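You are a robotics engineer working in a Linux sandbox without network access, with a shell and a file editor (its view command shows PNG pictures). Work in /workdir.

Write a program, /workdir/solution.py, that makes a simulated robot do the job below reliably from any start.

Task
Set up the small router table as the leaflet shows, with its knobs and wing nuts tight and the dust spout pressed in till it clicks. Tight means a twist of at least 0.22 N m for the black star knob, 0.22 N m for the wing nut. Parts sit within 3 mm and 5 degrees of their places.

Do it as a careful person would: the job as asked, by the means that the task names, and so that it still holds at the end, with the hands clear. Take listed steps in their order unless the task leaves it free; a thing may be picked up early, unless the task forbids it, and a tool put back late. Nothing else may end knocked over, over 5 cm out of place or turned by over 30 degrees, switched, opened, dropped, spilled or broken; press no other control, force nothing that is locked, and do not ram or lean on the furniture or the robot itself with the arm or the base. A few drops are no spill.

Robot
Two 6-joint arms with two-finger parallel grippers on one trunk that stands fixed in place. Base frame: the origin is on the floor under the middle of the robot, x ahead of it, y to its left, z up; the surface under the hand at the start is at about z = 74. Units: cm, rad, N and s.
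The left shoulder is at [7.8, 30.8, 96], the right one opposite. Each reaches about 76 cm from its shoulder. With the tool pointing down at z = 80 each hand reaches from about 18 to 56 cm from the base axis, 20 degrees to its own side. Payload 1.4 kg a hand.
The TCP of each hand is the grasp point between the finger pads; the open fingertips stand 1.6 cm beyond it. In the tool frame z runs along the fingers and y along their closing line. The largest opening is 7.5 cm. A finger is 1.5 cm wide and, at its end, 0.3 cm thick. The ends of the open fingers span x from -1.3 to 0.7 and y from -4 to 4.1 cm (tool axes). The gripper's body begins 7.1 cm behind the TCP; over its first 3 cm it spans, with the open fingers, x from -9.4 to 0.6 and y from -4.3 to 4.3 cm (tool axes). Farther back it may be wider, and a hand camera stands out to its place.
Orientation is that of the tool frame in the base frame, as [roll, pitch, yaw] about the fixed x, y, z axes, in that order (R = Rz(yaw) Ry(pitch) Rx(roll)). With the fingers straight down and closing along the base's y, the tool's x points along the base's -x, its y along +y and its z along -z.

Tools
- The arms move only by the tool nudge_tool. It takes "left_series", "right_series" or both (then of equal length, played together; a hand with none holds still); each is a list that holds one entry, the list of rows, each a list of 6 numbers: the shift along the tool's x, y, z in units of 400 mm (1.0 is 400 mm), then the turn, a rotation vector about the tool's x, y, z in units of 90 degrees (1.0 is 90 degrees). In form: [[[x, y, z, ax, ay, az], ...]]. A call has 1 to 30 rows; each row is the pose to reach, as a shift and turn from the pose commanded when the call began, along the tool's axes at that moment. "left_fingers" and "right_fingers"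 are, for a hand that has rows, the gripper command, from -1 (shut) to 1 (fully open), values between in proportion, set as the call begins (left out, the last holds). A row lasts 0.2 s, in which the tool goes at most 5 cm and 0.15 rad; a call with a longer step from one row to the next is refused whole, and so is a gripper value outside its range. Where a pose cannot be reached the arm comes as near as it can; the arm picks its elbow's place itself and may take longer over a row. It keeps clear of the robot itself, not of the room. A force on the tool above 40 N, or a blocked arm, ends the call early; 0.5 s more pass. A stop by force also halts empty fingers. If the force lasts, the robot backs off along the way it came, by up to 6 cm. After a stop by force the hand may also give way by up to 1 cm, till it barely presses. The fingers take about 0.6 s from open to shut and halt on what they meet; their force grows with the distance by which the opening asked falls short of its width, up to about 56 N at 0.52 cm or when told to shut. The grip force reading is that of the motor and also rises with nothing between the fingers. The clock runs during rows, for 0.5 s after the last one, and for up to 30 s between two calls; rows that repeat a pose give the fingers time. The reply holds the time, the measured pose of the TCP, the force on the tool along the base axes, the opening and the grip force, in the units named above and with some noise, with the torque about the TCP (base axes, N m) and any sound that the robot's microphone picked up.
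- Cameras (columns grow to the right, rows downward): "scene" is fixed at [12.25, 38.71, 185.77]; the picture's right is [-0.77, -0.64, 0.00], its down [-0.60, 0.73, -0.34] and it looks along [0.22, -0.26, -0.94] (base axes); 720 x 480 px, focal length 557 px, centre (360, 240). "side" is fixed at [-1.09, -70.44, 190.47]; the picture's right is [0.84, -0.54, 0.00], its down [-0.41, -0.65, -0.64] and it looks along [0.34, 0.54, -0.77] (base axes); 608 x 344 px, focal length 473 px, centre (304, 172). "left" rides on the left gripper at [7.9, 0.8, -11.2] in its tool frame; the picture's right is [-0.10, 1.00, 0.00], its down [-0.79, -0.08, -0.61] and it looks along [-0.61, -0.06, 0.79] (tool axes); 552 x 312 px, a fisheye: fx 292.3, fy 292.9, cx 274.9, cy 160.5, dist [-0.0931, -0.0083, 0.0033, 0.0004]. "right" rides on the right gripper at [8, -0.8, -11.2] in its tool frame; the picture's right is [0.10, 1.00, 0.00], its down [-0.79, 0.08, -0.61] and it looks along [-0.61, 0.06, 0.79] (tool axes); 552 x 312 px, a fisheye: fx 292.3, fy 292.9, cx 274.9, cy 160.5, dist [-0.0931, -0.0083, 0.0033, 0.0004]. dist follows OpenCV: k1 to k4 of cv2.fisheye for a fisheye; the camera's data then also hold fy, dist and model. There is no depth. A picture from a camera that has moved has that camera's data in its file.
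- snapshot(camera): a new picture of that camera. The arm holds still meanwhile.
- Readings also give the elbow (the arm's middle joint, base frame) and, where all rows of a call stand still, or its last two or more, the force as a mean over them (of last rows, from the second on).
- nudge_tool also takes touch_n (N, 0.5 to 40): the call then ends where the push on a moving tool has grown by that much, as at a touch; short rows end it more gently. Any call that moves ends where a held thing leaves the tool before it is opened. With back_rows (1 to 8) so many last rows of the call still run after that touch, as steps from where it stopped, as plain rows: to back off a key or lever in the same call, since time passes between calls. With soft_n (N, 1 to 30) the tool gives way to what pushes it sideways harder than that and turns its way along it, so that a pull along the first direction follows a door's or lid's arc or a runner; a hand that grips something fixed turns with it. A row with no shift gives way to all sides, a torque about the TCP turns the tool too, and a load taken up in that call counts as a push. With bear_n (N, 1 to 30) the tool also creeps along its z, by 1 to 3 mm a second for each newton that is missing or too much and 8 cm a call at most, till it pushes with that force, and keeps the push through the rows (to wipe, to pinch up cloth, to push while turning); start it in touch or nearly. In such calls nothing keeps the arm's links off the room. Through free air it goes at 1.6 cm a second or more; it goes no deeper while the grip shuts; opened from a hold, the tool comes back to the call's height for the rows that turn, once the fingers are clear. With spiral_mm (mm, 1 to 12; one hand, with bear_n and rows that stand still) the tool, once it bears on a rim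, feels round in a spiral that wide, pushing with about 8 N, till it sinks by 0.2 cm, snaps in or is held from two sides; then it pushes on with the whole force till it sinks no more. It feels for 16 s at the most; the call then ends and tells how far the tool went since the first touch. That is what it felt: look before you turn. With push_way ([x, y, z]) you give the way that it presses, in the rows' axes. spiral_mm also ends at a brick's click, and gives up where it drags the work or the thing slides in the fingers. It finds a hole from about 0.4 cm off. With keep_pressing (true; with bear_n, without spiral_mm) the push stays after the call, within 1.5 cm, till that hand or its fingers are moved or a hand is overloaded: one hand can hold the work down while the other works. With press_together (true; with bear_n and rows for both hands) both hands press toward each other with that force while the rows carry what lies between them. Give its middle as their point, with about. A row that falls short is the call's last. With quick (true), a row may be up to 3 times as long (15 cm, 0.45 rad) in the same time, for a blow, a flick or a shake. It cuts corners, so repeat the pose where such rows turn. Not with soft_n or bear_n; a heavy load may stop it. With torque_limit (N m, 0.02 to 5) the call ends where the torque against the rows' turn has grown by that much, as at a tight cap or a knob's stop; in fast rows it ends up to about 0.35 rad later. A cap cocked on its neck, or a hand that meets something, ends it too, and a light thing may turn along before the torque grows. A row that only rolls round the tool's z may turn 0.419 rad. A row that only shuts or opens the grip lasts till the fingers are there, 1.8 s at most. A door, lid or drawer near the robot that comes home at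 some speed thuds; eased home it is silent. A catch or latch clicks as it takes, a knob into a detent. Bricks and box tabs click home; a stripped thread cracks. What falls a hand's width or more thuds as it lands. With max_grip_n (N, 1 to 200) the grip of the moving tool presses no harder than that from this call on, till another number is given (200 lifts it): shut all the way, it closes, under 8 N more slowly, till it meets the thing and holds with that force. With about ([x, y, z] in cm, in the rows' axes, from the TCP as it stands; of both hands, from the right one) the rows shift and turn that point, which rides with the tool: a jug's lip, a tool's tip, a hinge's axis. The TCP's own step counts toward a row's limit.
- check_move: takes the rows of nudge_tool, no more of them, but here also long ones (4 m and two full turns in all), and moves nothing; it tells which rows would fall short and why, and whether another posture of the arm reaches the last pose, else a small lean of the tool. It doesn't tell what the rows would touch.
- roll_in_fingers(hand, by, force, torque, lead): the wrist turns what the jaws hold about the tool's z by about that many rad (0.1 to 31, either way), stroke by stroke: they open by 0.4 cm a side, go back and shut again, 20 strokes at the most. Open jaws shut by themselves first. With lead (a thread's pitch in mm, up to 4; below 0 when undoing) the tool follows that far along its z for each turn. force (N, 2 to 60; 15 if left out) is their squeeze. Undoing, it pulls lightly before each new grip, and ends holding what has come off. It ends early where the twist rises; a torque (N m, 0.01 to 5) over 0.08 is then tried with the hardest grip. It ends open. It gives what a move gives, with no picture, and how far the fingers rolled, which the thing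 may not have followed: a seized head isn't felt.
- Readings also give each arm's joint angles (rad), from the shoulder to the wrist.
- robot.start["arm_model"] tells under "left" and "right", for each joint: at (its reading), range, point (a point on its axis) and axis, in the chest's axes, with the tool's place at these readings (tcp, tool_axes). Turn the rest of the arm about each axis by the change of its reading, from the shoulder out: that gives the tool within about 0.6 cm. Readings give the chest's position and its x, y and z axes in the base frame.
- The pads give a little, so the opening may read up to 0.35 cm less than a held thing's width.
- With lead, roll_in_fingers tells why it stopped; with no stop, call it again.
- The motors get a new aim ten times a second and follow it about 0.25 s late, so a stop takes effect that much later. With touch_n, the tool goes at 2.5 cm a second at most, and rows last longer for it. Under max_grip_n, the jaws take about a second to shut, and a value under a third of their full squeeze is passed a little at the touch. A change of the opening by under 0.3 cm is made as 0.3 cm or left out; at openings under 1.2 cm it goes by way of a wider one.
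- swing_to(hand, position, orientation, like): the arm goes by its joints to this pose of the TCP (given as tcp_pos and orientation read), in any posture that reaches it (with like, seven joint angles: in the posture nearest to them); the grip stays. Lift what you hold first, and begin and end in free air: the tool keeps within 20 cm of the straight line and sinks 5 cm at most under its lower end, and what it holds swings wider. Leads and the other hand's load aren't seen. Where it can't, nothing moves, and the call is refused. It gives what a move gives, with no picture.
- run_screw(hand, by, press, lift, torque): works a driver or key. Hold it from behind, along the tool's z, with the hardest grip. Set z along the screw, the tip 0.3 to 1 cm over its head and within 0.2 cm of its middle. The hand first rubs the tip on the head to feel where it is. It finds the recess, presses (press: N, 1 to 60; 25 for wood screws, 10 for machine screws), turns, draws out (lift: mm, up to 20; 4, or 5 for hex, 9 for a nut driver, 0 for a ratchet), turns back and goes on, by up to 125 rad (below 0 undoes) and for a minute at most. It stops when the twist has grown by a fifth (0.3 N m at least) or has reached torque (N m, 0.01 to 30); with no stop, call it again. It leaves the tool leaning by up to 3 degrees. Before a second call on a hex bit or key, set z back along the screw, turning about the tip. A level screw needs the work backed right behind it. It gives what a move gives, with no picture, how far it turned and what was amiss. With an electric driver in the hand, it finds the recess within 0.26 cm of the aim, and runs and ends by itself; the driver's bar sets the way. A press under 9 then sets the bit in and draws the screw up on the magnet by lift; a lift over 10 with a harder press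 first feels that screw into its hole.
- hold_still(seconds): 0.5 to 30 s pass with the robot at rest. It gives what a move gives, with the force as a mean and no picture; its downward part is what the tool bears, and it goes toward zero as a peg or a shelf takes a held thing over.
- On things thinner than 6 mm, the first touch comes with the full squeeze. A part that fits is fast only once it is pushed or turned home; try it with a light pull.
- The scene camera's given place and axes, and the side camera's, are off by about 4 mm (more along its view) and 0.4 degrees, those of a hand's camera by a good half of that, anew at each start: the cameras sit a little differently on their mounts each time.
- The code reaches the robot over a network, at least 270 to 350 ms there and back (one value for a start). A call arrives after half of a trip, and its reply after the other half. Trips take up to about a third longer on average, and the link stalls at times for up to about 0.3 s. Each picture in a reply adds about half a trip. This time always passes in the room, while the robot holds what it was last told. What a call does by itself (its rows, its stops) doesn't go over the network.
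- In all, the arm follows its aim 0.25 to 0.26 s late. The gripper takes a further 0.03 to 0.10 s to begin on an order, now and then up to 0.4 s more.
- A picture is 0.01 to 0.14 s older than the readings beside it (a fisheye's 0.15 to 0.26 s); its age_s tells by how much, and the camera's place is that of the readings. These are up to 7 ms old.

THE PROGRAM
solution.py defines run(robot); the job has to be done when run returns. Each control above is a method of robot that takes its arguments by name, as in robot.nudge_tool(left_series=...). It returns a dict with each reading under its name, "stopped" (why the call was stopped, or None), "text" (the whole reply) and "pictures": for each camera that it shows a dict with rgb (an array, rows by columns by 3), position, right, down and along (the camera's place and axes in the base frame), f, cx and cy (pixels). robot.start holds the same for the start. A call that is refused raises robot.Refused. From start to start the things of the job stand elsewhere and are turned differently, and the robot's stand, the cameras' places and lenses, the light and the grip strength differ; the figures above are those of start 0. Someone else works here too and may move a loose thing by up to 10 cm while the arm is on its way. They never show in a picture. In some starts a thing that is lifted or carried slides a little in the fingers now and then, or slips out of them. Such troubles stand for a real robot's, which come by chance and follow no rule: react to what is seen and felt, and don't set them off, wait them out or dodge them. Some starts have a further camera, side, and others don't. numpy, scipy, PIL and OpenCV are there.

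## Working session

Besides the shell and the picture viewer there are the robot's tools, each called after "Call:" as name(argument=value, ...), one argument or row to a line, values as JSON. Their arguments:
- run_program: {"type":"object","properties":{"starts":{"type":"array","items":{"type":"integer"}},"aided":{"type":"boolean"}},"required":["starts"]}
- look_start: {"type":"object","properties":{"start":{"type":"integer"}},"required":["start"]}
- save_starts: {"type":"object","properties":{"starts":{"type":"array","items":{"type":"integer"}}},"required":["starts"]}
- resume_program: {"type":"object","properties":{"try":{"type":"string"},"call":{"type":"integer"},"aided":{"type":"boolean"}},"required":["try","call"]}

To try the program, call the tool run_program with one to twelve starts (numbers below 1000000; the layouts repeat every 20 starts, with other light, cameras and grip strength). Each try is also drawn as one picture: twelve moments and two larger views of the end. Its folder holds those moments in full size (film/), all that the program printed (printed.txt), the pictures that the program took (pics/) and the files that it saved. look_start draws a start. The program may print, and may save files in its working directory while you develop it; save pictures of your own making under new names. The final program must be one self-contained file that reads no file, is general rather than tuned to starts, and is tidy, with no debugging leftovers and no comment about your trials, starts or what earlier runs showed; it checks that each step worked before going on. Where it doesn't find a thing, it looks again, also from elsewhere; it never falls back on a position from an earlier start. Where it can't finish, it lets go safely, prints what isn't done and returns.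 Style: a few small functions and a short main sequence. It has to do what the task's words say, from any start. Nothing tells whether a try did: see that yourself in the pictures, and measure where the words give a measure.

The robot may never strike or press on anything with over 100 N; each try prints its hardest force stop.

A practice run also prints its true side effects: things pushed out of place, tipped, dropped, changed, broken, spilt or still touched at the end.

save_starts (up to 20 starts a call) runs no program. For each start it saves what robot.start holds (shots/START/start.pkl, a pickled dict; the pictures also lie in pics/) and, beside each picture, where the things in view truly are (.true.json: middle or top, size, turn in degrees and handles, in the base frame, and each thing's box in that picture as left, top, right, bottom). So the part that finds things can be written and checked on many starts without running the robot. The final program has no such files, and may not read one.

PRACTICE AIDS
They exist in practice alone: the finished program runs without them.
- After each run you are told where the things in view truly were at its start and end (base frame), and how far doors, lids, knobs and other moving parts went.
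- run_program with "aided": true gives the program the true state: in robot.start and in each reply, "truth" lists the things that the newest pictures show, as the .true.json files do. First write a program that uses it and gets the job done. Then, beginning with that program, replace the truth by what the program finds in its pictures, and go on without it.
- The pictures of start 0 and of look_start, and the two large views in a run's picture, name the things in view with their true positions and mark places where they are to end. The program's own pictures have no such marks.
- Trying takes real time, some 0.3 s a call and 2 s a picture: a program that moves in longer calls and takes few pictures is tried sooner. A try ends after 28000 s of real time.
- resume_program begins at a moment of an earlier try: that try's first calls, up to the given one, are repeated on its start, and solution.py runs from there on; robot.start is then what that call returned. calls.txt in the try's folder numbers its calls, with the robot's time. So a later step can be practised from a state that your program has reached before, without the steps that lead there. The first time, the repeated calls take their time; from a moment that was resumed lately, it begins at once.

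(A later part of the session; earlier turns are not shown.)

```bash
cd /workdir && cat src/k_job.py; echo ------; cat dev_head.py build.py main.py order.py e4.py dry.py
```

```text
# ---------------------------------------------------------------- fitting the parts

PECKS = np.vstack([np.zeros((3, 2)), ring(.07, n=4), ring(.13, n=8), ring(.2, n=10)]) * [1.3, .9]  # along the hand's x and y


def hover(shop, arm, place, height):
    """Brings the held part so high above its place. Gives the pose of that place, as the hand's camera has it."""
    for _ in range(2):
        view = arm.look()
        table = sight_table(shop, arm, view)
        sight_held(arm, view)
        if table is None:
            raise Trouble('the table is not where it was')
        arm.line(shift(z=height) @ table @ place @ inv(arm.held.T), 1)
    return table @ place


def height_over(arm, seat):
    return (arm.hand() @ arm.held.T)[2, 3] - seat[2, 3]


def touched(arm, rise):
    """Corrects the held part's distance from the camera, as a touch shows it to be so much higher."""
    part, hand = arm.held, arm.hand()
    ray = part.body.middle(hand @ part.T) - arm.camera()[:3, 3]
    part.T, part.gripped = (inv(hand) @ slid(hand @ T, ray, .8 * np.clip(rise, -.3, .3)) for T in (part.T, part.gripped))


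def start_on(shop, arm, place):
    """Sets the held part on its studs, its thread or its holes, feeling about if need be. Gives the seat that it found."""
    part, top = arm.held, arm.held.kind.travel
    travel(shop, arm, shift(z=top + 1.3) @ shop.table.T @ place @ inv(part.T))
    for n, aside in enumerate(PECKS):
        if n % 5 == 0:
            arm.line(shift(z=top + .6) @ shop.table.T @ place @ inv(part.T), 1)
            middle = hover(shop, arm, place, top + .5)
        seat = shift(*arm.hand()[:2, :2] @ aside) @ middle
        arm.line(shift(z=top + .2) @ seat @ inv(part.T), 1)
        arm.line(shift(z=top - .6) @ seat @ inv(part.T), .3)
        log('peck', part.name, n, between(seat, arm.hand() @ part.T) * [10, 10, 10, 1e3, 1e3, 1e3], rd(arm), tru(shop, part.name, place, True))  #dev
        if part.name not in THREADS and height_over(arm, seat) < top - .35:
            return seat
        touched(arm, top - height_over(arm, seat))
        if part.name in THREADS and thread_takes(arm, seat):
            return seat
    raise Trouble(f'the {part.name} does not go in')


def twist(arm, seat, G, start, end, **options):
    """Turns the hand clockwise about a thread's axis; start and end are (angle, height)."""
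    angles, heights = np.linspace(start, end, int(abs(end[0] - start[0]) / .12) + 2)[1:].T
    arm.follow(arm.solve(seat @ shift(z=heights) @ turn(Z, -angles) @ G), **options)


def thread_takes(arm, seat):
    """Gives the held part a short turn and a light pull. Tells whether it holds."""
    G, top = inv(arm.held.T), arm.held.kind.travel
    angle = min(.8, 1.9 - arm.q[5])
    twist(arm, seat, G, (0, top - .4), (angle, top - .4))
    low = height_over(arm, seat)
    arm.line(seat @ shift(z=top + .7) @ turn(Z, -angle) @ G, .5)
    log('pull', low, height_over(arm, seat), rd(arm))  #dev
    if height_over(arm, seat) - low > .4:
        return False
    seat[:] = seat @ turn(Z, -angle)
    return True


MARGIN = dict(knob=.12, nut=.28)


def screw_down(arm, seat):
    """Turns the held part clockwise, half a turn at a time, till it is tight."""
    part, width = arm.held, arm.width
    G, lead, height = inv(part.T), THREADS[part.name] / (2 * pi), part.kind.travel
    angle, tight = 0, False
    arm.line(seat @ shift(z=height) @ G, .5)
    while not tight:
        if height < -.25 or abs(arm.width - width) > .5:
            raise Trouble(f'the {part.name} does not get tight')
        if arm.q[5] > 1.4:
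            arm.follow([arm.angles()])
            arm.grip(width + 1.6)
            twist(arm, seat, G, (angle, height), (angle - pi, height))
            arm.grip(0)
            angle -= pi
        step = min(1.6 - arm.q[5], max((height - MARGIN[part.name]) / lead, .3))
        twist(arm, seat, G, (angle, height), (angle + step, height - lead * step))
        angle, height = angle + step, height - lead * step
        tight = arm.reply[arm.name + '_moment'][2] > .36
        log('screw', round(angle, 2), round(height * 10, 2), between(seat @ shift(z=height) @ turn(Z, -angle), arm.hand() @ part.T) * [10, 10, 10, 1e3, 1e3, 1e3], rd(arm))  #dev
    arm.follow([arm.angles()])


def press_home(arm, seat, forces):
    """Presses the held part down, harder and harder, till it sits, or clicks if it has to."""
    part = arm.held
    for force in forces:
        arm.line(shift(z=-.05) @ seat @ inv(part.T), .5, push=np.r_[0, 0, -force, 0, 0, 0])
        log('press', force, between(seat, arm.hand() @ part.T) * [10, 10, 10, 1e3, 1e3, 1e3], rd(arm))  #dev
        if 'click' in arm.reply['text'] if part.name == 'spout' else height_over(arm, seat) < .12:
            arm.follow([arm.angles()])
            return
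    raise Trouble(f'the {part.name} does not go home')


def check(shop, arm, part, place):
    """Sees whether the part sits in its place, and makes it a part of the table."""
    view, fitted = arm.look(), level(inv(shop.table.T) @ part.T, place)
    part.T = shop.table.T @ fitted
    shop.things.append(part)
    table = sight_table(shop, arm, view)
    shop.things.remove(part)
    table = shop.table.T if table is None else table
    seen, share, _ = refine(view, part.body, table @ fitted, within(.3, .3, .2, .03, .03, .1), shop.cover(part))
    miss = between(table @ place, seen)
    log('check', part.name, round(share, 2), miss * [10, 10, 10, 57, 57, 57], tru(shop, part.name, place))  #dev
    shot('check', view, part, seen)  #dev
    if share < .25 or norm(miss[:3]) > .3:
        raise Trouble(f'the {part.name} does not sit in its place')
    fitted = level(inv(table) @ seen, place)
    fitted[:3, 3] = place[:3, 3]
    shop.table.body = shop.table.body.joined(part.body, fitted if part.name in THREADS else place)


def fit(shop):
    """Does the next step."""
    (name, place), arm = shop.steps[0], shop.arms[0]
    bring_table(shop)
    place = inv(shop.table.T) @ carry(shop, seek(shop, name), shop.table.T @ place)
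    part = arm.held
    freeze(shop, ('held', place))  #dev
    seat = start_on(shop, arm, place)
    if name in THREADS:
        screw_down(arm, seat)
    else:
        press_home(arm, seat, range(0, 36, 5) if name == 'spout' else (0, 4, 8))
    release(arm)
    check(shop, arm, part, place)


def let_go(shop, arm):
    """Puts down what the hand holds, and draws the hand back."""
    arm.settle()
    part = arm.held
    with suppress(Trouble):
        if part and arm.width > .6:
            arm.line(shift(z=3) @ arm.hand(), 1)
            poses = stages(shop, part, shop.things)
            costs = grasp_costs(arm, part, poses, shop.things, (inv(part.T)[None], np.array([arm.width]), np.zeros(1)))[..., 0]
            if np.isfinite(costs.min(initial=np.inf)):
                stage, spin = np.unravel_index(costs.argmin(), costs.shape)
                put(shop, arm, poses[stage] @ part.kind.spins[spin])
    arm.held, arm.load = None, np.zeros(6)
    with suppress(Trouble):
        if (arm.hand()[2, 3] < 95):
            back_off(arm, arm.width + 1.5)
    arm.settle()


def persist(shop, step):
    """Does a step; after any trouble it lets go, looks over the bench and tries again."""
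    for arm in shop.arms:
        arm.spurned = []
    for tries_left in range(5, -1, -1):
        try:
            return step(shop)
        except Trouble as trouble:
            log('TROUBLE', trouble)  #dev
            for arm in shop.arms:
                arm.spurned.append(arm.q)
                let_go(shop, arm)
            if not tries_left:
                raise
            survey(shop)


def get_ready(shop):
    for arm in shop.arms:
        arm.settle()
    survey(shop)
    for arm in shop.arms:
        calibrate(shop, arm)
    take_stock(shop, dict(STEPS))
    leftmost = max(at(thing.T, thing.body.edges[:, :3])[:, 1].max() for thing in shop.loose() + [shop.table])
    shop.things.append(Thing('stores', shift(0, leftmost + 5, BENCH)))


def run(robot):
    shop = Shop(robot)
    try:
        persist(shop, get_ready)
        while shop.steps:
            freeze(shop, len(STEPS) - len(shop.steps))  #dev
            persist(shop, fit)
            shop.steps.pop(0)
    except Trouble as trouble:
        log('GAVE UP', trouble)  #dev
        print(f'Stopped, as {trouble}. Not done:', ', '.join(name for name, _ in shop.steps))
    for arm in shop.arms:
        with suppress(Trouble):
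            park(shop, arm)
------
import pickle,traceback,base64,zlib,time
np.set_printoptions(precision=2,suppress=True,linewidth=200)
class Halt(BaseException): pass
class DEV: limit=3600; troubles=3; t0=time.time(); out=open('log.txt','w'); calls=0; pics=0; t=0; truth={}; rec=[]; shots=[]; states={}; view=None
def log(*a):
    print(f'[{DEV.calls} {DEV.t:.0f}]',*a,file=DEV.out,flush=True)
    DEV.troubles-={'TROUBLE':1,'sweep':.04}.get(a[0],0)
    if a[0] in('TROUBLE','sweep') and DEV.troubles<=0: raise Halt('troubles')
def record(a):
    r=a.reply; DEV.rec.append(dict(call=DEV.calls,h=a.name,q=a.q,aim=a.aim,f=r[a.name+'_wrist_force'],m=r[a.name+'_moment'],w=a.width,t=r['time_s']))
    extra={k:v for k,v in r.items() if k not in('text','truth','pictures','time_s') and not k.startswith(('left_','right_','chest')) and 'allow a turn' not in k and v}
    if extra: log('EXTRA',extra)
HEIGHT=dict(fence=4.8,riser=1.2,featherboard=1.2,washer=.8,knob=2.6,block=3.6,spout=5.2,guard=3.6,nut=2.2)
def things(tr):
    T={}
    for t in (tr['things'] if isinstance(tr,dict) else tr): T.setdefault(t['name'].split()[-1],[]).append(t)
    return T
def true_pose(kind,t):
    if kind=='table': return shift(*t['centre'][:2],TOP)@turn(Z,np.radians(t['yaw']))
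    if kind=='leaflet': return shift(*t['centre'][:2],BENCH)@turn(Z,np.radians(t['yaw']))
    return shift(*t['centre'])@turn(Z,np.radians(t['yaw']))@turn(X if kind in('guard','nut') else Y,np.radians(t['tilt']))@shift(z=-HEIGHT[kind]/2)
def off(name,T):
    if name not in DEV.truth or name not in HEIGHT: return None
    c=at(T,[0,0,HEIGHT[name]/2]); t=min(DEV.truth[name],key=lambda t:norm(c-t['centre']))
    return f"{(c-t['centre'])*10} tilt {np.degrees(np.arccos(T[2,2].clip(-1,1))):.1f}/{t['tilt']} yaw {np.degrees(np.arctan2(T[1,0],T[0,0])):.1f}/{t['yaw']}"
def shot(tag,view,thing,T):
    DEV.shots.append(dict(tag=tag,call=DEV.calls,name=thing.name,T=T,cam=view.T,free=np.packbits(view.free),truth=DEV.truth,body=thing.body.__dict__ if thing.name=='table' else None))
class Proxy:
    Refused=Exception
    def __init__(s,r): s.r=r; s.start=r.start; s.Refused=r.Refused; DEV.truth=things(r.start.get('truth',[]))
    def __getattr__(s,k):
        def f(**kw):
            if DEV.t>DEV.limit: raise Halt('time')
            DEV.calls+=1; r=getattr(s.r,k)(**kw); DEV.t=r.get('time_s',DEV.t)
            if k=='snapshot': DEV.truth=things(r.get('truth',[]))
            return r
        return f
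def freeze(shop,extra=None):
    ar=[{k:v for k,v in a.__dict__.items() if k not in('robot','reply','held','field')}|dict(fld={k:v for k,v in a.field.__dict__.items() if k!='rgb'}) for a in shop.arms]
    th=lambda t:None if t is None else {k:(v.__dict__ if k=='body' else v) for k,v in t.__dict__.items() if k!='kind' and (k!='body' or t.name=='table')}
    DEV.states[DEV.calls]=pickle.dumps(dict(arms=ar,held=[th(a.held) for a in shop.arms],things=[th(t) for t in shop.things],rest={k:v for k,v in shop.__dict__.items() if k not in('robot','arms','things','table')},extra=extra)); log('STATE',extra if isinstance(extra,(int,str)) else extra and extra[0])
def thaw(robot,blob):
    S=pickle.loads(blob); shop=Shop.__new__(Shop); shop.robot=robot; shop.__dict__.update(S['rest'])
    def th(d):
        if d is None: return None
        t=Thing(d['name'],d['T']); t.__dict__.update({k:v for k,v in d.items() if k!='body'})
        if 'body' in d: t.body=Body(1); t.body.__dict__.update(d['body'])
        return t
    shop.things=[th(d) for d in S['things']]; shop.table=[t for t in shop.things if t.name=='table'][0]; shop.arms=[]
    for d,h in zip(S['arms'],S['held']):
        a=Arm.__new__(Arm); a.__dict__.update(d); a.robot=robot; a.held=th(h); a.field=View.__new__(View); a.field.__dict__.update(d['fld']); shop.arms.append(a)
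    return shop,S['extra']
def run(robot):
    t0=time.time()
    try: work(Proxy(robot))
    except Halt as e: log('HALT',e)
    except Exception: log(traceback.format_exc())
    finally: log('END real',round(time.time()-t0),'cpu',round(time.process_time())); pickle.dump(dict(rec=DEV.rec,shots=DEV.shots,states=DEV.states),open('log.pkl','wb'))
def rd(a): return f"F {a.reply[a.name+'_wrist_force']} M {a.reply[a.name+'_moment']} w {a.width} lag {((a.aim-a.q)*1e3).round()}"
def tru(shop,name,place,look=False):
    """true offset of the part from its place, table frame, mm"""
    if not DEV.truth: return ''
    if look: shop.robot.snapshot(camera='left')
    if 'table' not in DEV.truth or name not in DEV.truth: return 'unseen'
    T=true_pose('table',DEV.truth['table'][0]); T=min(T@turn(Z,[0,pi]),key=lambda T:norm(between(T,shop.table.T)[3:]))
    c=at(T@place,[0,0,HEIGHT[name]/2]); t=min(DEV.truth[name],key=lambda t:norm(c-t['centre']))
    return f"TRUE {(t['centre']-c)*10} tilt {t['tilt']} yaw {(t['yaw']-np.degrees(np.arctan2((T@place)[1,0],(T@place)[0,0]))+180)%360-180:.1f}"
def resume(robot):
    shop,extra=thaw(robot,BLOB)
    for a in shop.arms: a.reply=robot.start
    return shop,extra
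"""build.py main.py [run_dir call]  -> dev solution.py"""
import sys,glob,pickle,base64,zlib,json
src=''.join(open(f).read() for f in sorted(glob.glob('src/*.py')))
out=src.replace('def run(robot)','def final_run(robot)')+'\n'+open('dev_head.py').read()
blob=None;call=0
if len(sys.argv)>2:
    call=int(sys.argv[3]); blob=base64.b64encode(zlib.compress(pickle.load(open(f'runs/{sys.argv[2]}/log.pkl','rb'))['states'][call]))
out+=f'\nBLOB={blob!r}\nBLOB=BLOB and zlib.decompress(base64.b64decode(BLOB)); DEV.calls={call}\n'
out+=open(sys.argv[1]).read()
open('solution.py','w').write(out); compile(out,'solution.py','exec')
def work(robot):
    if BLOB is None: return final_run(robot)
    shop,extra=resume(robot)
    try:
        while shop.steps:
            freeze(shop, len(STEPS) - len(shop.steps))
            persist(shop, fit)
            shop.steps.pop(0)
    except Trouble as trouble: log('GAVE UP',trouble)
    for arm in shop.arms: park(shop,arm)
CENTRES={0:(46.2,12.2),1:(40.1,22.8),2:(35.3,16.8),3:(48.6,16.2),4:(51.5,16.6),5:(46.9,14.6),6:(50.3,14.7),7:(49.9,24.1),8:(46.4,17.2),9:(45.7,23.7),10:(49.6,27.5),11:(44.8,32.2),12:(42.3,28.5),13:(55,26.7),14:(48.9,28.2),15:(44.7,17.5),16:(45.5,22.3),17:(54.5,14.5),18:(39,23.4),19:(49.7,26)}
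def work(robot):
    c=DEV.truth['table'][0]['centre'][:2]; st=min(CENTRES,key=lambda k:norm(np.subtract(CENTRES[k],c)))
    old=list(STEPS); new=[]
    for n in ORDER[st].split():
        k=[s[0] for s in old].index(n); new.append(old.pop(k))
    STEPS[:]=new+old; shop=Shop(robot)
    try:
        persist(shop,get_ready)
        for _ in new:
            freeze(shop, len(STEPS) - len(shop.steps)); persist(shop, fit); shop.steps.pop(0)
    except Trouble as trouble: log('GAVE UP',trouble)
    for arm in shop.arms: park(shop,arm)
    robot.snapshot(camera='scene')
CENTRES={0:(46.2,12.2),1:(40.1,22.8),2:(35.3,16.8),3:(48.6,16.2),4:(51.5,16.6),5:(46.9,14.6),6:(50.3,14.7),7:(49.9,24.1),8:(46.4,17.2),9:(45.7,23.7),10:(49.6,27.5),11:(44.8,32.2),12:(42.3,28.5),13:(55,26.7),14:(48.9,28.2),15:(44.7,17.5),16:(45.5,22.3),17:(54.5,14.5),18:(39,23.4),19:(49.7,26)}
def work(robot):
    c=DEV.truth['table'][0]['centre'][:2]; st=min(CENTRES,key=lambda k:norm(np.subtract(CENTRES[k],c)))
    old=list(STEPS); new=[]
    for n in ORDER[st].split():
        k=[s[0] for s in old].index(n); new.append(old.pop(k))
    STEPS[:]=new+old; shop=Shop(robot)
    try:
        persist(shop,get_ready)
        for _ in new:
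            freeze(shop, len(STEPS) - len(shop.steps)); persist(shop, fit); shop.steps.pop(0)
    except Trouble as trouble: log('GAVE UP',trouble)
    for arm in shop.arms: park(shop,arm)
    robot.snapshot(camera='scene')
ORDER={3:'fence spout guard',18:'fence spout guard',0:'riser featherboard nut',7:'block riser featherboard nut',4:'fence guard block',1:'riser featherboard nut block',8:'riser featherboard block',10:'fence spout'}
DEV.limit=1000
exec(open('lib.py').read())
import types,time,traceback,os
VERB=os.environ.get('V')
def log(*a):
    if VERB and (a[0] in('plan','drag','haul') or VERB=='2'): print('  ',*a)
    if a[0]=='plan': EV.append(a[1][:4]+('!' if isinstance(a[2],str) else a[6][0]+f'{a[5]:.0f}'))
    if a[0]=='drag': EV.append('DRAG')
    if a[0]=='haul': EV.append(f'HAUL{a[2][:2].round()}y{a[8]:.0f}e{a[10]:.0f}{a[11] or ""}')
rd=off=tru=shot=freeze=lambda *a:None
def follow(s,path,push=0,rest=1,opening=None,**o):
    if np.isinf(strain(np.array(path))).any(): EV.append('LIMIT')
    s.q=s.aim=np.array(path[-1]); s.width=opening or s.width; s.reply={'left_moment':[0,0,1],'text':'click'}
Arm.follow=follow; Arm.look=lambda s:None; Arm.settle=lambda s:None
def grip(s,o): s.width=o or W[0]
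Arm.grip=grip; W=[0]
_pick=pick
def pick(shop,arm,part,G,width): W[0]=width; _pick(shop,arm,part,G,width)
sight_part=sight_held=lambda *a:None
sight_table=lambda shop,*a:shop.table.T
def examine(shop,part):
    p=part.middle(); arm=shop.nearest(p); travel(shop,arm,viewpoint(shop,arm,p+1.2*(at(part.T,part.body.edges[::7,:3])-p),16+norm(np.ptp(part.body.edges[:,:3],axis=0))/3),7.5); e=arm.camera()[:3,3]-p; VIEWS.append(f'{np.degrees(np.arccos(unit(e)[2])):.0f}/{norm(e):.0f}'); return part
thread_takes=lambda *a:True
def check(shop,arm,part,place): shop.table.body=shop.table.body.joined(part.body,place)
CACHE=pickle.load(open('dry.pkl','rb')) if os.path.exists('dry.pkl') else {}
for st in map(int,sys.argv[1:]):
    S=pickle.load(open(f'shots/{st}/start.pkl','rb')); tr=all_truth(st); EV=[]; VIEWS=[]; t0=time.time()
    shop=Shop(types.SimpleNamespace(start=S))
    if st not in CACHE:
        v=View(S['pictures']['scene']); b=bench_outline(v); L=find(v,['leaflet'],b)[0]; v.blank(L.body,L.T); R=find(v,['rack'],b)
        CACHE[st]=b,L.T,R[0].T if R else None; pickle.dump(CACHE,open('dry.pkl','wb'))
    shop.bench,L,R=CACHE[st]
    shop.things+=[Thing(k,true_pose(k,t)) for k,ts in tr.items() for t in ts if k in HEIGHT or k=='table']+[Thing('leaflet',L)]+([Thing('rack',R)] if R is not None else [])
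    shop.table=shop.named('table')[0]
    shop.things.append(Thing('stores',shift(0,5+max(at(t.T,t.body.edges[:,:3])[:,1].max() for t in shop.loose()),BENCH)))
    if os.environ.get('CACHE'): continue
    try:
        while shop.steps: fit(shop); shop.steps.pop(0)
    except Trouble as e: EV.append(f'TROUBLE {e}')
    print(st,*EV,*(VIEWS if VERB else []),f'{time.time()-t0:.0f}s',flush=True)
```

```bash
cd /workdir && for s in 3 18 10 7 4 1 8; do echo == $s; grep "press \|EXTRA\|peck spout\|peck block\|peck guard\|STOP\|check" runs/025_start$s/log.txt | cut -c1-230 | head -40; done
```

```text
== 3
== 18
[84 273] press 0 [ 0.04  1.16  0.07  1.5   4.4  -0.91] F [0.6, -0.1, 3.0] M [-0.08, 0.24, 0.09] w 6.01 lag [ -2.  10.  15. -30.  16.  13.]
[88 277] check fence 0.9 [ 0.76  0.13  0.54  0.01 -0.7  -0.2 ] TRUE [ 0.53 -0.83 -0.  ] tilt 0 yaw -1.0
[150 450] peck spout 0 [ 0.46  0.1   4.95  1.52 -3.76 -2.81] F [-0.3, -0.7, 1.6] M [0.12, 0.06, 0.03] w 3.28 lag [  1.  26.   9. -15.  18.  14.] TRUE [0.53 0.2  5.  ] tilt 0 yaw 92.0
[151 452] press 0 [ 0.37  0.3   0.94  0.51 -2.1  -1.17] F [-0.1, -0.4, 3.8] M [0.03, 0.03, -0.04] w 3.28 lag [ -0.  27.  17. -26.  17. -18.]
[152 454] press 5 [ 0.24 -0.26  0.43  1.75 -2.9  -1.5 ] F [0.1, 0.9, 8.4] M [-0.03, -0.02, 0.0] w 3.28 lag [  1.  50.  30. -28.   4. -16.]
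[153 455] press 10 [ 0.14 -0.35  0.01 -0.52  0.72  0.37] F [-2.9, 0.0, 12.3] M [-0.03, -0.08, 0.02] w 3.28 lag [  7.  69.  29. -10.  23.   1.]
[154 457] press 15 [ 0.44  0.27 -0.16  0.21 -1.92  2.36] F [1.4, -0.2, 17.2] M [-0.02, -0.03, -0.01] w 3.28 lag [ -0.  62.  59. -36.   9.   1.]
[155 458] press 20 [ 0.89 -0.43 -0.51  1.43 -2.12 -1.32] F [-1.2, -0.4, 16.1] M [-0.06, -0.15, 0.03] w 3.28 lag [ 1. 82. 57.  6. 14. 16.]
[156 460] EXTRA {'heard': 'snap'}
[156 460] press 25 [-1.46  0.04 -3.   -2.94 -0.03 -0.55] F [6.0, -0.5, 20.3] M [0.01, 0.36, 0.06] w 3.28 lag [ 5. 79. 73. 12. 31. -1.]
[157 461] press 30 [-2.29 -0.78 -6.35  3.87 21.79 -2.04] F [-5.5, -0.4, 27.6] M [0.05, -0.86, -0.08] w 3.28 lag [  2. 138.  75. -11.   2. -16.]
[158 463] press 35 [-2.9   0.15 -4.46 -1.75  9.29  0.41] F [2.5, -0.4, 29.2] M [-0.04, 0.33, 0.04] w 3.28 lag [  5. 118. 105. -51.  19.  -0.]
== 10
[56 164] press 0 [ 0.29  0.03 -0.93  0.94  2.45  2.43] F [0.8, -1.1, 0.8] M [0.3, 0.17, 0.05] w 5.99 lag [  0.   9.  15. -30.   2.  18.]
[60 169] check fence 0.94 [ 0.45 -0.22  0.55  0.05 -0.46 -0.02] TRUE [ 0.79 -0.49 -0.  ] tilt 0 yaw 0.0
[207 640] peck spout 0 [ 1.13  0.74  5.15  4.94 -5.88  1.14] F [-0.3, -0.1, 1.5] M [0.06, 0.01, -0.01] w 3.28 lag [  7.  29.   8. -12.  21.   2.] TRUE [ 1.7  -0.51  5.  ] tilt 3 yaw 77.0
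[208 642] press 0 [ 0.87 -0.76  1.78  3.12 -0.76 -2.78] F [1.2, 0.7, 5.2] M [0.05, 0.09, 0.01] w 3.28 lag [  2.  25.  28. -33.  19.  16.]
[209 643] press 5 [ 0.55  0.58  1.43  3.03 -4.87  0.47] F [4.8, -0.6, 5.6] M [0.09, 0.08, 0.02] w 3.28 lag [  6.  -7.  30. -22.  19.   1.]
[210 645] press 10 [ 1.09 -0.6  -0.83  2.86 -4.84 -1.57] F [-4.0, 0.1, 11.3] M [0.09, -0.01, 0.02] w 3.28 lag [ 2. 81. 25.  6. 18.  1.]
[211 646] press 15 [ 0.01  1.09 -0.42  5.07  2.12  0.73] F [-3.3, -0.8, 9.0] M [0.09, -0.04, 0.03] w 3.28 lag [ 6. 69. 30. 21. 19. 17.]
[212 648] press 20 [  0.51   0.62  -0.95   2.62 -10.35  -3.54] F [3.0, 0.1, 16.8] M [0.12, 0.09, -0.03] w 3.28 lag [ 0. 75. 59. -4. 17. -3.]
[213 650] press 25 [-0.74  0.7  -3.89  5.34 11.19 -2.07] F [-1.7, 0.2, 24.3] M [0.18, -0.14, -0.06] w 3.28 lag [  1. 146.  65.  19.  18. -17.]
[214 651] press 30 [-1.83  1.14 -4.2   5.22  3.54 -0.74] F [3.3, -0.4, 25.2] M [0.23, 0.1, -0.03] w 3.28 lag [  0. 118.  92.  -9.  18. -17.]
[215 653] EXTRA {'stopped': 'stopped in row 4 (left hand): the arm was blocked; the commanded pose is now the measured one', 'stops so far': 1, 'stopped in row 4 (left hand)': 'the arm was blocked; the commanded pose is now the me
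[215 653] STOP {'stopped': 'stopped in row 4 (left hand): the arm was blocked; the commanded pose is now the measured one', 'stopped in row 4 (left hand)': 'the arm was blocked; the commanded pose is now the measured one'} F [-0.8
[218 658] EXTRA {'stops so far': 1}
[219 665] EXTRA {'stops so far': 1}
[220 671] EXTRA {'stops so far': 1}
[222 673] EXTRA {'stops so far': 1}
[223 675] EXTRA {'stops so far': 1}
[224 676] EXTRA {'stops so far': 1}
[225 678] EXTRA {'stops so far': 1}
[226 680] EXTRA {'stops so far': 1}
[227 682] EXTRA {'stops so far': 1}
[231 690] EXTRA {'stops so far': 1}
[232 694] EXTRA {'stops so far': 1}
[235 711] EXTRA {'stops so far': 1}
[237 721] EXTRA {'stops so far': 1}
[239 723] EXTRA {'stops so far': 1}
[241 726] EXTRA {'stops so far': 1}
[242 728] EXTRA {'stops so far': 1}
[243 730] EXTRA {'stops so far': 1}
[245 737] EXTRA {'stops so far': 1}
[246 739] EXTRA {'stops so far': 1}
[248 741] EXTRA {'stops so far': 1}
[250 743] EXTRA {'stops so far': 1}
[251 744] EXTRA {'stops so far': 1}
[252 746] EXTRA {'stops so far': 1}
[253 746] peck spout 0 [  3.18   0.31  12.41  -1.6  -11.85   0.1 ] F [4.8, 0.3, 7.4] M [0.03, 0.0, 0.06] w 3.34 lag [ -8.  -1.  34. -34. -17.  15.] TRUE [ 3.7  -0.51 12.  ] tilt 0 yaw 8.0
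[254 748] EXTRA {'stops so far': 1}
[255 750] EXTRA {'stops so far': 1}
[256 750] peck spout 1 [-1.55  0.45 11.65  0.42  6.13  0.79] F [3.1, 1.2, 11.9] M [0.07, 0.25, -0.03] w 3.34 lag [ -7.  29.  35. -51.  16. -16.] TRUE [-1.3  -0.51 12.  ] tilt 1 yaw 8.0
[257 752] EXTRA {'stops so far': 1}
== 7
[72 192] peck block 0 [  2.71   0.49  13.18   3.13 -10.14   0.65] F [0.4, -0.5, 8.5] M [-0.1, 0.17, -0.04] w 2.71 lag [  7.  35.  29. -37.   1. -15.] TRUE [ 3.5  -0.15 12.  ] tilt 1 yaw 0.0
[75 196] peck block 1 [-0.4   0.07  6.79 -0.61  3.99  5.37] F [0.4, 1.4, 1.4] M [0.08, 0.02, -0.03] w 2.71 lag [ -0.  23.  21. -31.  17. -11.] TRUE [ 0.5  -0.15  4.  ] tilt 0 yaw 0.0
[76 198] press 0 [ 0.22  0.21  0.79  0.72  4.61 -1.04] F [-0.5, 0.2, 3.0] M [0.02, 0.03, 0.0] w 2.71 lag [  0.  21.  26. -35.   1.  15.]
[80 203] check block 0.95 [ 1.19 -0.11 -2.12  0.04  0.12 -0.31] TRUE [ 0.5  -0.15  0.  ] tilt 0 yaw 0.0
[231 453] press 0 [ 0.61  0.3  -1.23 -0.09  2.88 -6.57] F [1.6, 0.0, 1.1] M [0.02, 0.11, 0.02] w 3.52 lag [ -8.  17.  20. -27. -17.   8.]
[235 459] check riser 0.79 [ 1.2  -0.18 -1.21  0.05  0.06 -0.26] TRUE [0.69 1.02 0.  ] tilt 0 yaw 179.0
[245 487] EXTRA {'stopped': 'stopped in row 5 (left hand): the held thing left the tool; the commanded pose is now the measured one', 'stopped in row 5 (left hand)': 'the held thing left the tool; the commanded pose is now the mea
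[245 487] STOP {'stopped': 'stopped in row 5 (left hand): the held thing left the tool; the commanded pose is now the measured one', 'stopped in row 5 (left hand)': 'the held thing left the tool; the commanded pose is now the meas
[294 599] press 0 [ 0.72  0.17 -1.11  0.87 -3.01 -2.07] F [0.7, 0.8, 3.4] M [0.15, 0.11, 0.06] w 5.52 lag [ -6.  23.  13. -18.   1.  14.]
[298 604] check featherboard 0.82 [ 0.71  1.04 -1.63  0.36 -0.03 -0.61] TRUE [ 0.71 -0.61  0.  ] tilt 0 yaw -1.0
== 4
[56 164] press 0 [ 0.8   0.7   2.32  2.18 -1.95  0.85] F [6.1, -2.4, -2.1] M [0.02, 0.05, 0.12] w 5.98 lag [ -1. -58.  19. -39.   1.  16.]
[57 166] press 4 [ 0.42  0.28 -1.12 -0.21 -2.8  -1.47] F [4.3, -1.0, 3.7] M [0.17, 0.2, 0.0] w 5.98 lag [ -0.   4.  13. -11.  17.  -2.]
[61 170] check fence 0.86 [ 0.69 -0.28  0.8  -0.03 -0.93 -0.28] TRUE [ 0.51 -1.08 -0.  ] tilt 0 yaw 0.0
[136 382] peck guard 0 [ 0.84 -0.3   5.42 -2.18 -1.89 -6.28] F [0.4, 0.3, 1.4] M [-0.06, 0.05, 0.06] w 1.3 lag [ -0.  23.  15. -21. -18.   9.] TRUE [ 0.5  -0.07  6.  ] tilt 0 yaw 0.0
[137 384] press 0 [ 0.34 -0.7  -0.02 -0.44 -4.37 -1.96] F [-0.4, -0.3, 3.6] M [0.02, 0.01, -0.02] w 1.3 lag [  1.  28.  12. -19. -16. -16.]
[141 389] check guard 0.74 [ 0.4  -0.21 -1.06  0.37 -0.12 -0.1 ] TRUE [ 0.5  -0.07  0.  ] tilt 0 yaw 0.0
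[182 494] peck block 0 [ 1.91 -0.52 11.02  1.72 -6.86 -3.11] F [-1.3, -0.2, 5.6] M [-0.08, 0.03, 0.03] w 2.7 lag [ -4.  32.  24. -33. -16.  15.] TRUE [ 1.29  0.76 12.  ] tilt 0 yaw 0.0
[185 498] peck block 1 [-0.7  -1.4   5.44 -2.88  5.26  0.32] F [0.3, -0.1, 1.5] M [-0.02, 0.09, 0.0] w 2.7 lag [ -4.  20.  17. -28. -18. -13.] TRUE [-0.71  0.76  5.  ] tilt 1 yaw 1.0
[186 500] press 0 [-1.24  0.07  0.33  0.87  6.45 -1.17] F [0.0, -1.3, 2.8] M [-0.05, 0.01, 0.01] w 2.7 lag [  6.  23.  19. -33. -14.  15.]
[190 505] check block 0.9 [ 0.45 -0.21 -1.33 -0.2  -0.07  0.1 ] TRUE [-0.71  0.76  0.  ] tilt 0 yaw 0.0
== 1
[68 175] press 0 [ 0.21  0.02  0.42 -1.27  0.82  0.85] F [-0.2, -0.1, 4.9] M [0.1, 0.05, 0.0] w 3.53 lag [ -7.  20.  18. -28. -17.  -0.]
[72 180] check riser 0.9 [ 1.35 -0.95 -1.5  -0.22  0.1   0.  ] TRUE [1.38 1.03 0.  ] tilt 0 yaw 0.0
[107 266] press 0 [ 0.09  0.69 -0.17 -0.9   3.72  3.57] F [-0.5, 0.0, 3.8] M [-0.14, 0.01, -0.06] w 5.5 lag [ -3.  17.  19. -28.  -1.   0.]
[111 270] check featherboard 0.86 [ 0.5  -0.61 -1.39 -0.05 -0.2  -0.04] TRUE [0.45 0.77 0.  ] tilt 0 yaw 0.0
[238 634] check nut 0.59 [-0.33  0.28  0.34 -0.32 -0.03 -4.21] TRUE [ 1.46 -0.44  0.  ] tilt 0 yaw 176.0
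[264 699] peck block 0 [-1.25 -0.62  9.13 -2.58  3.53  0.87] F [-0.7, 0.1, 7.1] M [-0.05, 0.0, 0.05] w 2.71 lag [  0.  27.  20. -40.  -1.  17.] TRUE [-5.23 -0.74 12.  ] tilt 2 yaw 0.0
[267 703] peck block 1 [-1.39  1.07 11.3  -1.99  6.55  2.76] F [0.5, -0.6, 11.9] M [-0.04, -0.05, -0.03] w 2.71 lag [ -4.  29.  29. -53. -17. -18.] TRUE [-2.23 -0.74 12.  ] tilt 2 yaw 0.0
[270 707] peck block 2 [-1.76 -0.26 11.54 -2.5  -0.53 -0.43] F [-1.4, -1.7, 8.4] M [0.03, 0.01, 0.03] w 2.71 lag [  5.  38.  18. -45.  -2.  15.] TRUE [-2.23 -0.74 12.  ] tilt 2 yaw 0.0
[273 711] peck block 3 [-0.05  1.23  5.51 -0.03  3.8   1.62] F [0.3, 0.2, 3.7] M [-0.1, 0.07, 0.0] w 2.71 lag [  3.  14.  19. -26.   0.  14.] TRUE [-0.23  0.26  5.  ] tilt 2 yaw 0.0
[274 713] press 0 [ 0.14  0.04  5.22 -2.09  3.59 -1.03] F [-0.8, 1.6, 9.7] M [-0.17, 0.06, -0.04] w 2.71 lag [ -7.  28.  31. -52.  -1. -18.]
[275 715] press 4 [-0.28  0.71  5.01 -0.69  3.7   1.56] F [-0.8, -0.1, 16.5] M [-0.27, 0.1, -0.07] w 2.71 lag [ -2.  43.  40. -46. -15. -17.]
[276 716] press 8 [-0.44  0.54  4.8   1.63  5.1  -0.28] F [0.2, 2.0, 18.2] M [-0.3, 0.1, -0.05] w 2.71 lag [ -7.  56.  51. -42.   3.  -1.]
[314 808] peck block 0 [-1.29 -0.14  4.88 -1.1   8.19  1.11] F [0.0, 0.1, 1.9] M [-0.05, 0.05, -0.01] w 4.7 lag [  6.  15.  17. -28. -16.  17.] TRUE [-0.23  0.26  6.  ] tilt 0 yaw -180.0
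[315 810] press 0 [-1.05 -0.16 -1.32 -3.12  2.86 -2.37] F [-0.4, -0.1, 1.8] M [-0.02, 0.07, 0.03] w 4.7 lag [ -1.  19.  13. -24.  -2.  12.]
[319 814] check block 0.95 [ 0.5  -0.4  -1.61  0.26  0.03 -0.48] TRUE [-0.23  0.26  0.  ] tilt 0 yaw -180.0
== 8
```

```bash
cd /workdir && cat t27.py bench.py lib.py sv.py svc.py; ls runs
```

```text
"""detector on the 'note' pictures of runs: t27.py hand|scene run.."""
exec(open('bench.py').read())
mode=sys.argv[1]; tot=Counter()
for run in sys.argv[2:]:
    D,files=load_run(run)
    if not D['states']: continue
    for s in D['shots']:
        if s['tag']!='note' or s['call'] not in files: continue
        hand=files[s['call']].endswith(('left.png','right.png'))
        if hand!=(mode=='hand'): continue
        S=pickle.loads(D['states'][max([k for k in D['states'] if k<=s['call']] or [min(D['states'])])]); bench=S['rest']['bench']
        v=View(picture(files[s['call']])); v.T=s['cam']; v.free=np.unpackbits(s['free'])[:v.free.size].reshape(v.free.shape)>0
        for t in S['things']:
            if t['name'] in('table','leaflet'):
                b=SHAPES[t['name']]
                if 'body' in t: b=Body(1); b.__dict__.update(t['body'])
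                v.blank(b,t['T'])
        tb=[t for t in S['things'] if t['name']=='table'][0]['T']; tr=s['truth']; t0=time.time()
        if hand:
            ray=unit(v.T[:3,:3]@[0,-.1,1]); c=v.T[:3,3]+ray*(BENCH-v.T[2,3])/ray[2]
            area=cv2.intersectConvexConvex(bench,ring(12,*c[:2]).astype('f4'))[1]
        else: area=cv2.intersectConvexConvex(bench,oblong(0,100,*(tb[1,3]+[-70,58])).astype('f4'))[1]
        if area is None: continue
        F=find(v,['rack']+[n for n,_ in STEPS],area[:,0]); out=f"{run} {s['call']}: "
        for f in F:
            if f.name=='rack': continue
            c=at(f.T,[0,0,HEIGHT[f.name]/2]); ts=tr.get(f.name,[]); t=min(ts,key=lambda t:norm(c-t['centre']),default=None)
            if t is None or norm(c-t['centre'])>3: out+=f"FALSE-{f.name[:4]} {f.score:.2f} "; tot['false']+=1; continue
            ang=min(norm(between(true_pose(f.name,t)@sp,f.T)[3:]) for sp in f.kind.spins); tilt=abs(np.degrees(np.arccos(f.T[2,2].clip(-1,1)))-t['tilt'])
            bad=tilt>6 or (ang>.06 and f.name not in('washer','spout','nut','knob')); tot['bad' if bad else 'ok']+=1
            out+=f"{f.name[:4]} {f.dev[0]:.2f}/{f.dev[1]:.2f}"+(f' ANG{np.degrees(ang):.0f}T{tilt:.0f}' if bad else '')+' '
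        for n,ts in tr.items():
            for t in ts:
                p=np.array(t['centre'])
                if n in HEIGHT and p[2]<78 and v.shows(p+np.c_[ring(2.5),np.zeros(20)]).all() and inside(area[:,0],p)>2 and not any(f.name==n and norm(at(f.T,[0,0,HEIGHT[n]/2])-p)<3 for f in F): out+=f" MISS-{n}"; tot['miss']+=1
        print(out,f'{time.time()-t0:.0f}s',flush=True)
print(tot)
exec(open('lib.py').read())
import time,os
def shots(runs,want=lambda s:True):
    for run in runs:
        D,files=load_run(run)
        for s in D['shots']:
            if s['T'] is not None and s['call'] in files and want(s):
                v=View(picture(files[s['call']])); v.T=s['cam']; v.free=np.unpackbits(s['free'])[:v.free.size].reshape(v.free.shape)>0
                b=SHAPES[s['name']]
                if s.get('body'): b=Body(1); b.__dict__.update(s['body'])
                s['run']=run; s['D']=D
                yield s,v,b
RUNS=[d.split('/')[1] for d in sorted(glob.glob('runs/02[3-9]_*')) if os.path.exists(d+'/log.pkl') and not d.startswith('runs/024')]
import pickle,json,glob,sys
for _f in sorted(glob.glob('/workdir/src/*.py')): exec(compile(open(_f).read(),_f,'exec'))
from plot import panel,grid
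np.set_printoptions(precision=2,suppress=True,linewidth=170)
def things(tr):
    T={}
    for t in (tr['things'] if isinstance(tr,dict) else tr): T.setdefault(t['name'].split()[-1],[]).append(t)
    return T
def overlay(v,items,s=2,crop=None,gamma=1):
    im=cv2.resize((255*(v.rgb[:,:,::-1]/255)**gamma).astype('u1'),None,fx=s,fy=s,interpolation=cv2.INTER_CUBIC)
    m=cv2.resize(v.free.astype("u1"),None,fx=s,fy=s,interpolation=cv2.INTER_NEAREST)
    if crop is None: cv2.drawContours(im,cv2.findContours(m,cv2.RETR_LIST,cv2.CHAIN_APPROX_NONE)[0],-1,(0,200,255),1)
    for i,(b,T) in enumerate(items):
        E=v.edges(b,T,[x for k,x in enumerate(items) if k!=i])
        for u in v.pixel(at(T,E[:,:3])): cv2.circle(im,(int((u[0]+.5)*s*8),int((u[1]+.5)*s*8)),5,[(255,0,255),(255,255,0),(255,0,0),(0,0,255)][i%4],-1,cv2.LINE_AA,3)
    if crop is not None:
        c,r=crop; u=v.pixel(np.array(c,float)); im=cv2.getRectSubPix(im,(int(2*r*s),int(2*r*s)),(float(u[0]*s),float(u[1]*s)))
    return im
HEIGHT=dict(fence=4.8,riser=1.2,featherboard=1.2,washer=.8,knob=2.6,block=3.6,spout=5.2,guard=3.6,nut=2.2)
def true_pose(kind,t):
    if kind=='table': return shift(*t['centre'][:2],TOP)@turn(Z,np.radians(t['yaw']))
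    return shift(*t['centre'])@turn(Z,np.radians(t['yaw']))@turn(X if kind in('guard','nut') else Y,np.radians(t['tilt']))@shift(z=-HEIGHT[kind]/2)
def log(*a): print(*a)
def record(a): pass
def all_truth(st):
    T={}
    for f in glob.glob(f'/workdir/shots/{st}/pics/*.true.json'):
        for t in json.load(open(f))['things']: T[(t['name'],tuple(t['centre']))]=t
    return things(list(T.values()))
def load_run(run):
    """calibrated views of a dev run: {call: view}"""
    D=pickle.load(open(f'runs/{run}/log.pkl','rb'))
    snaps=[int(l.split()[0]) for l in open(f'runs/{run}/calls.txt') if 'snapshot' in l]
    files=sorted((f for f in glob.glob(f'runs/{run}/pics/*.png') if not f.split('/')[-1].startswith('000')),key=lambda f:int(f.split('/')[-1].split('_')[0]))
    return D,dict(zip(snaps[-len(files):],files))
def picture(f):
    return dict(json.load(open(f[:-4]+'.json')),rgb=cv2.imread(f)[:,:,::-1])
def hand_view(D,files,call):
    f=files[call]; h=f.split('_')[-1][:-4]; v=View(picture(f))
    S=pickle.loads(D['states'][max([k for k in D['states'] if k<=call] or [min(D['states'])])])
    a=Arm.__new__(Arm); a.__dict__.update(S['arms'][h=='right'])
    r=[r for r in D['rec'] if r['h']==h and r['call']<call][-1]; a.q,a.aim,a.width=r['q'],r['aim'],r['w']
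    v.T,v.free[-70:,150:-130]=a.camera(),False; v.blank(gripper(a.width),a.hand(),3)
    for s in D['shots']:
        if s['call']==call and s.get('cam') is not None: v.T=s['cam']
    v.arm=a
    return v
exec(open('lib.py').read())
run=sys.argv[1]; D,files=load_run(run); ims=[]; import os
for call in map(int,sys.argv[2:]):
    S=[s for s in D['shots'] if s['call']==call]
    v=View(picture(files[call])); items=[]
    for s in S:
        v.T=s['cam']; v.free=np.unpackbits(s['free'])[:v.free.size].reshape(v.free.shape)>0
        b=SHAPES[s['name']]
        if s.get('body'): b=Body(1); b.__dict__.update(s['body'])
        if s['T'] is not None: items.append((b,s['T'],inv(s['cam'])@s['T']))
    items=[(b,v.T@rel) for b,T,rel in items]
    im=overlay(v,items if not os.environ.get('RAW') else [],float(os.environ.get('S',1.5)),gamma=float(os.environ.get('G',.8))); cv2.putText(im,str(call),(5,20),0,.7,(0,255,255),2); ims.append(im)
grid(ims,int(os.environ.get('N',2)),'view/sv.png')
exec(open('lib.py').read())
import os
ims=[]
for a in sys.argv[1:]:
    if '_' in a: D,files=load_run(a); continue
    call=int(a)
    for s in D['shots']:
        if s['call']==call and s['T'] is not None and (s['name']!='table' or os.environ.get('TABLE')):
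            v=View(picture(files[call])); v.T=s['cam']; v.free=np.unpackbits(s['free'])[:v.free.size].reshape(v.free.shape)>0
            b=SHAPES[s['name']]; r=float(os.environ.get('R',60))
            im=overlay(v,[(b,s['T'])],180/r,crop=(b.middle(s['T']),r),gamma=float(os.environ.get('G',.8))); cv2.putText(im,f"{call} {s['tag']}",(5,20),0,.6,(0,255,255),1); ims.append(im)
grid(ims,int(os.environ.get('N',4)),'view/sv.png')
002_start2
003_start2
004_start1
004_start4
004_start8
005_start1
006_start1
006_start3
006_start7
006_start9
007_start0
007_start3
007_start4
007_start5
008_start10
008_start11
008_start17
008_start19
008_start8
009_start1
009_start18
009_start2
010_start1
011_start1
012_start1
013_start1
014_start1
015_start1
016_start1
017_start1
018_start1
019_start1
020_start1
021_start0
021_start1
021_start18
021_start7
022_start1
023_start1
023_start18
024_start18
025_start0
025_start1
025_start10
025_start18
025_start3
025_start4
025_start7
025_start8
```

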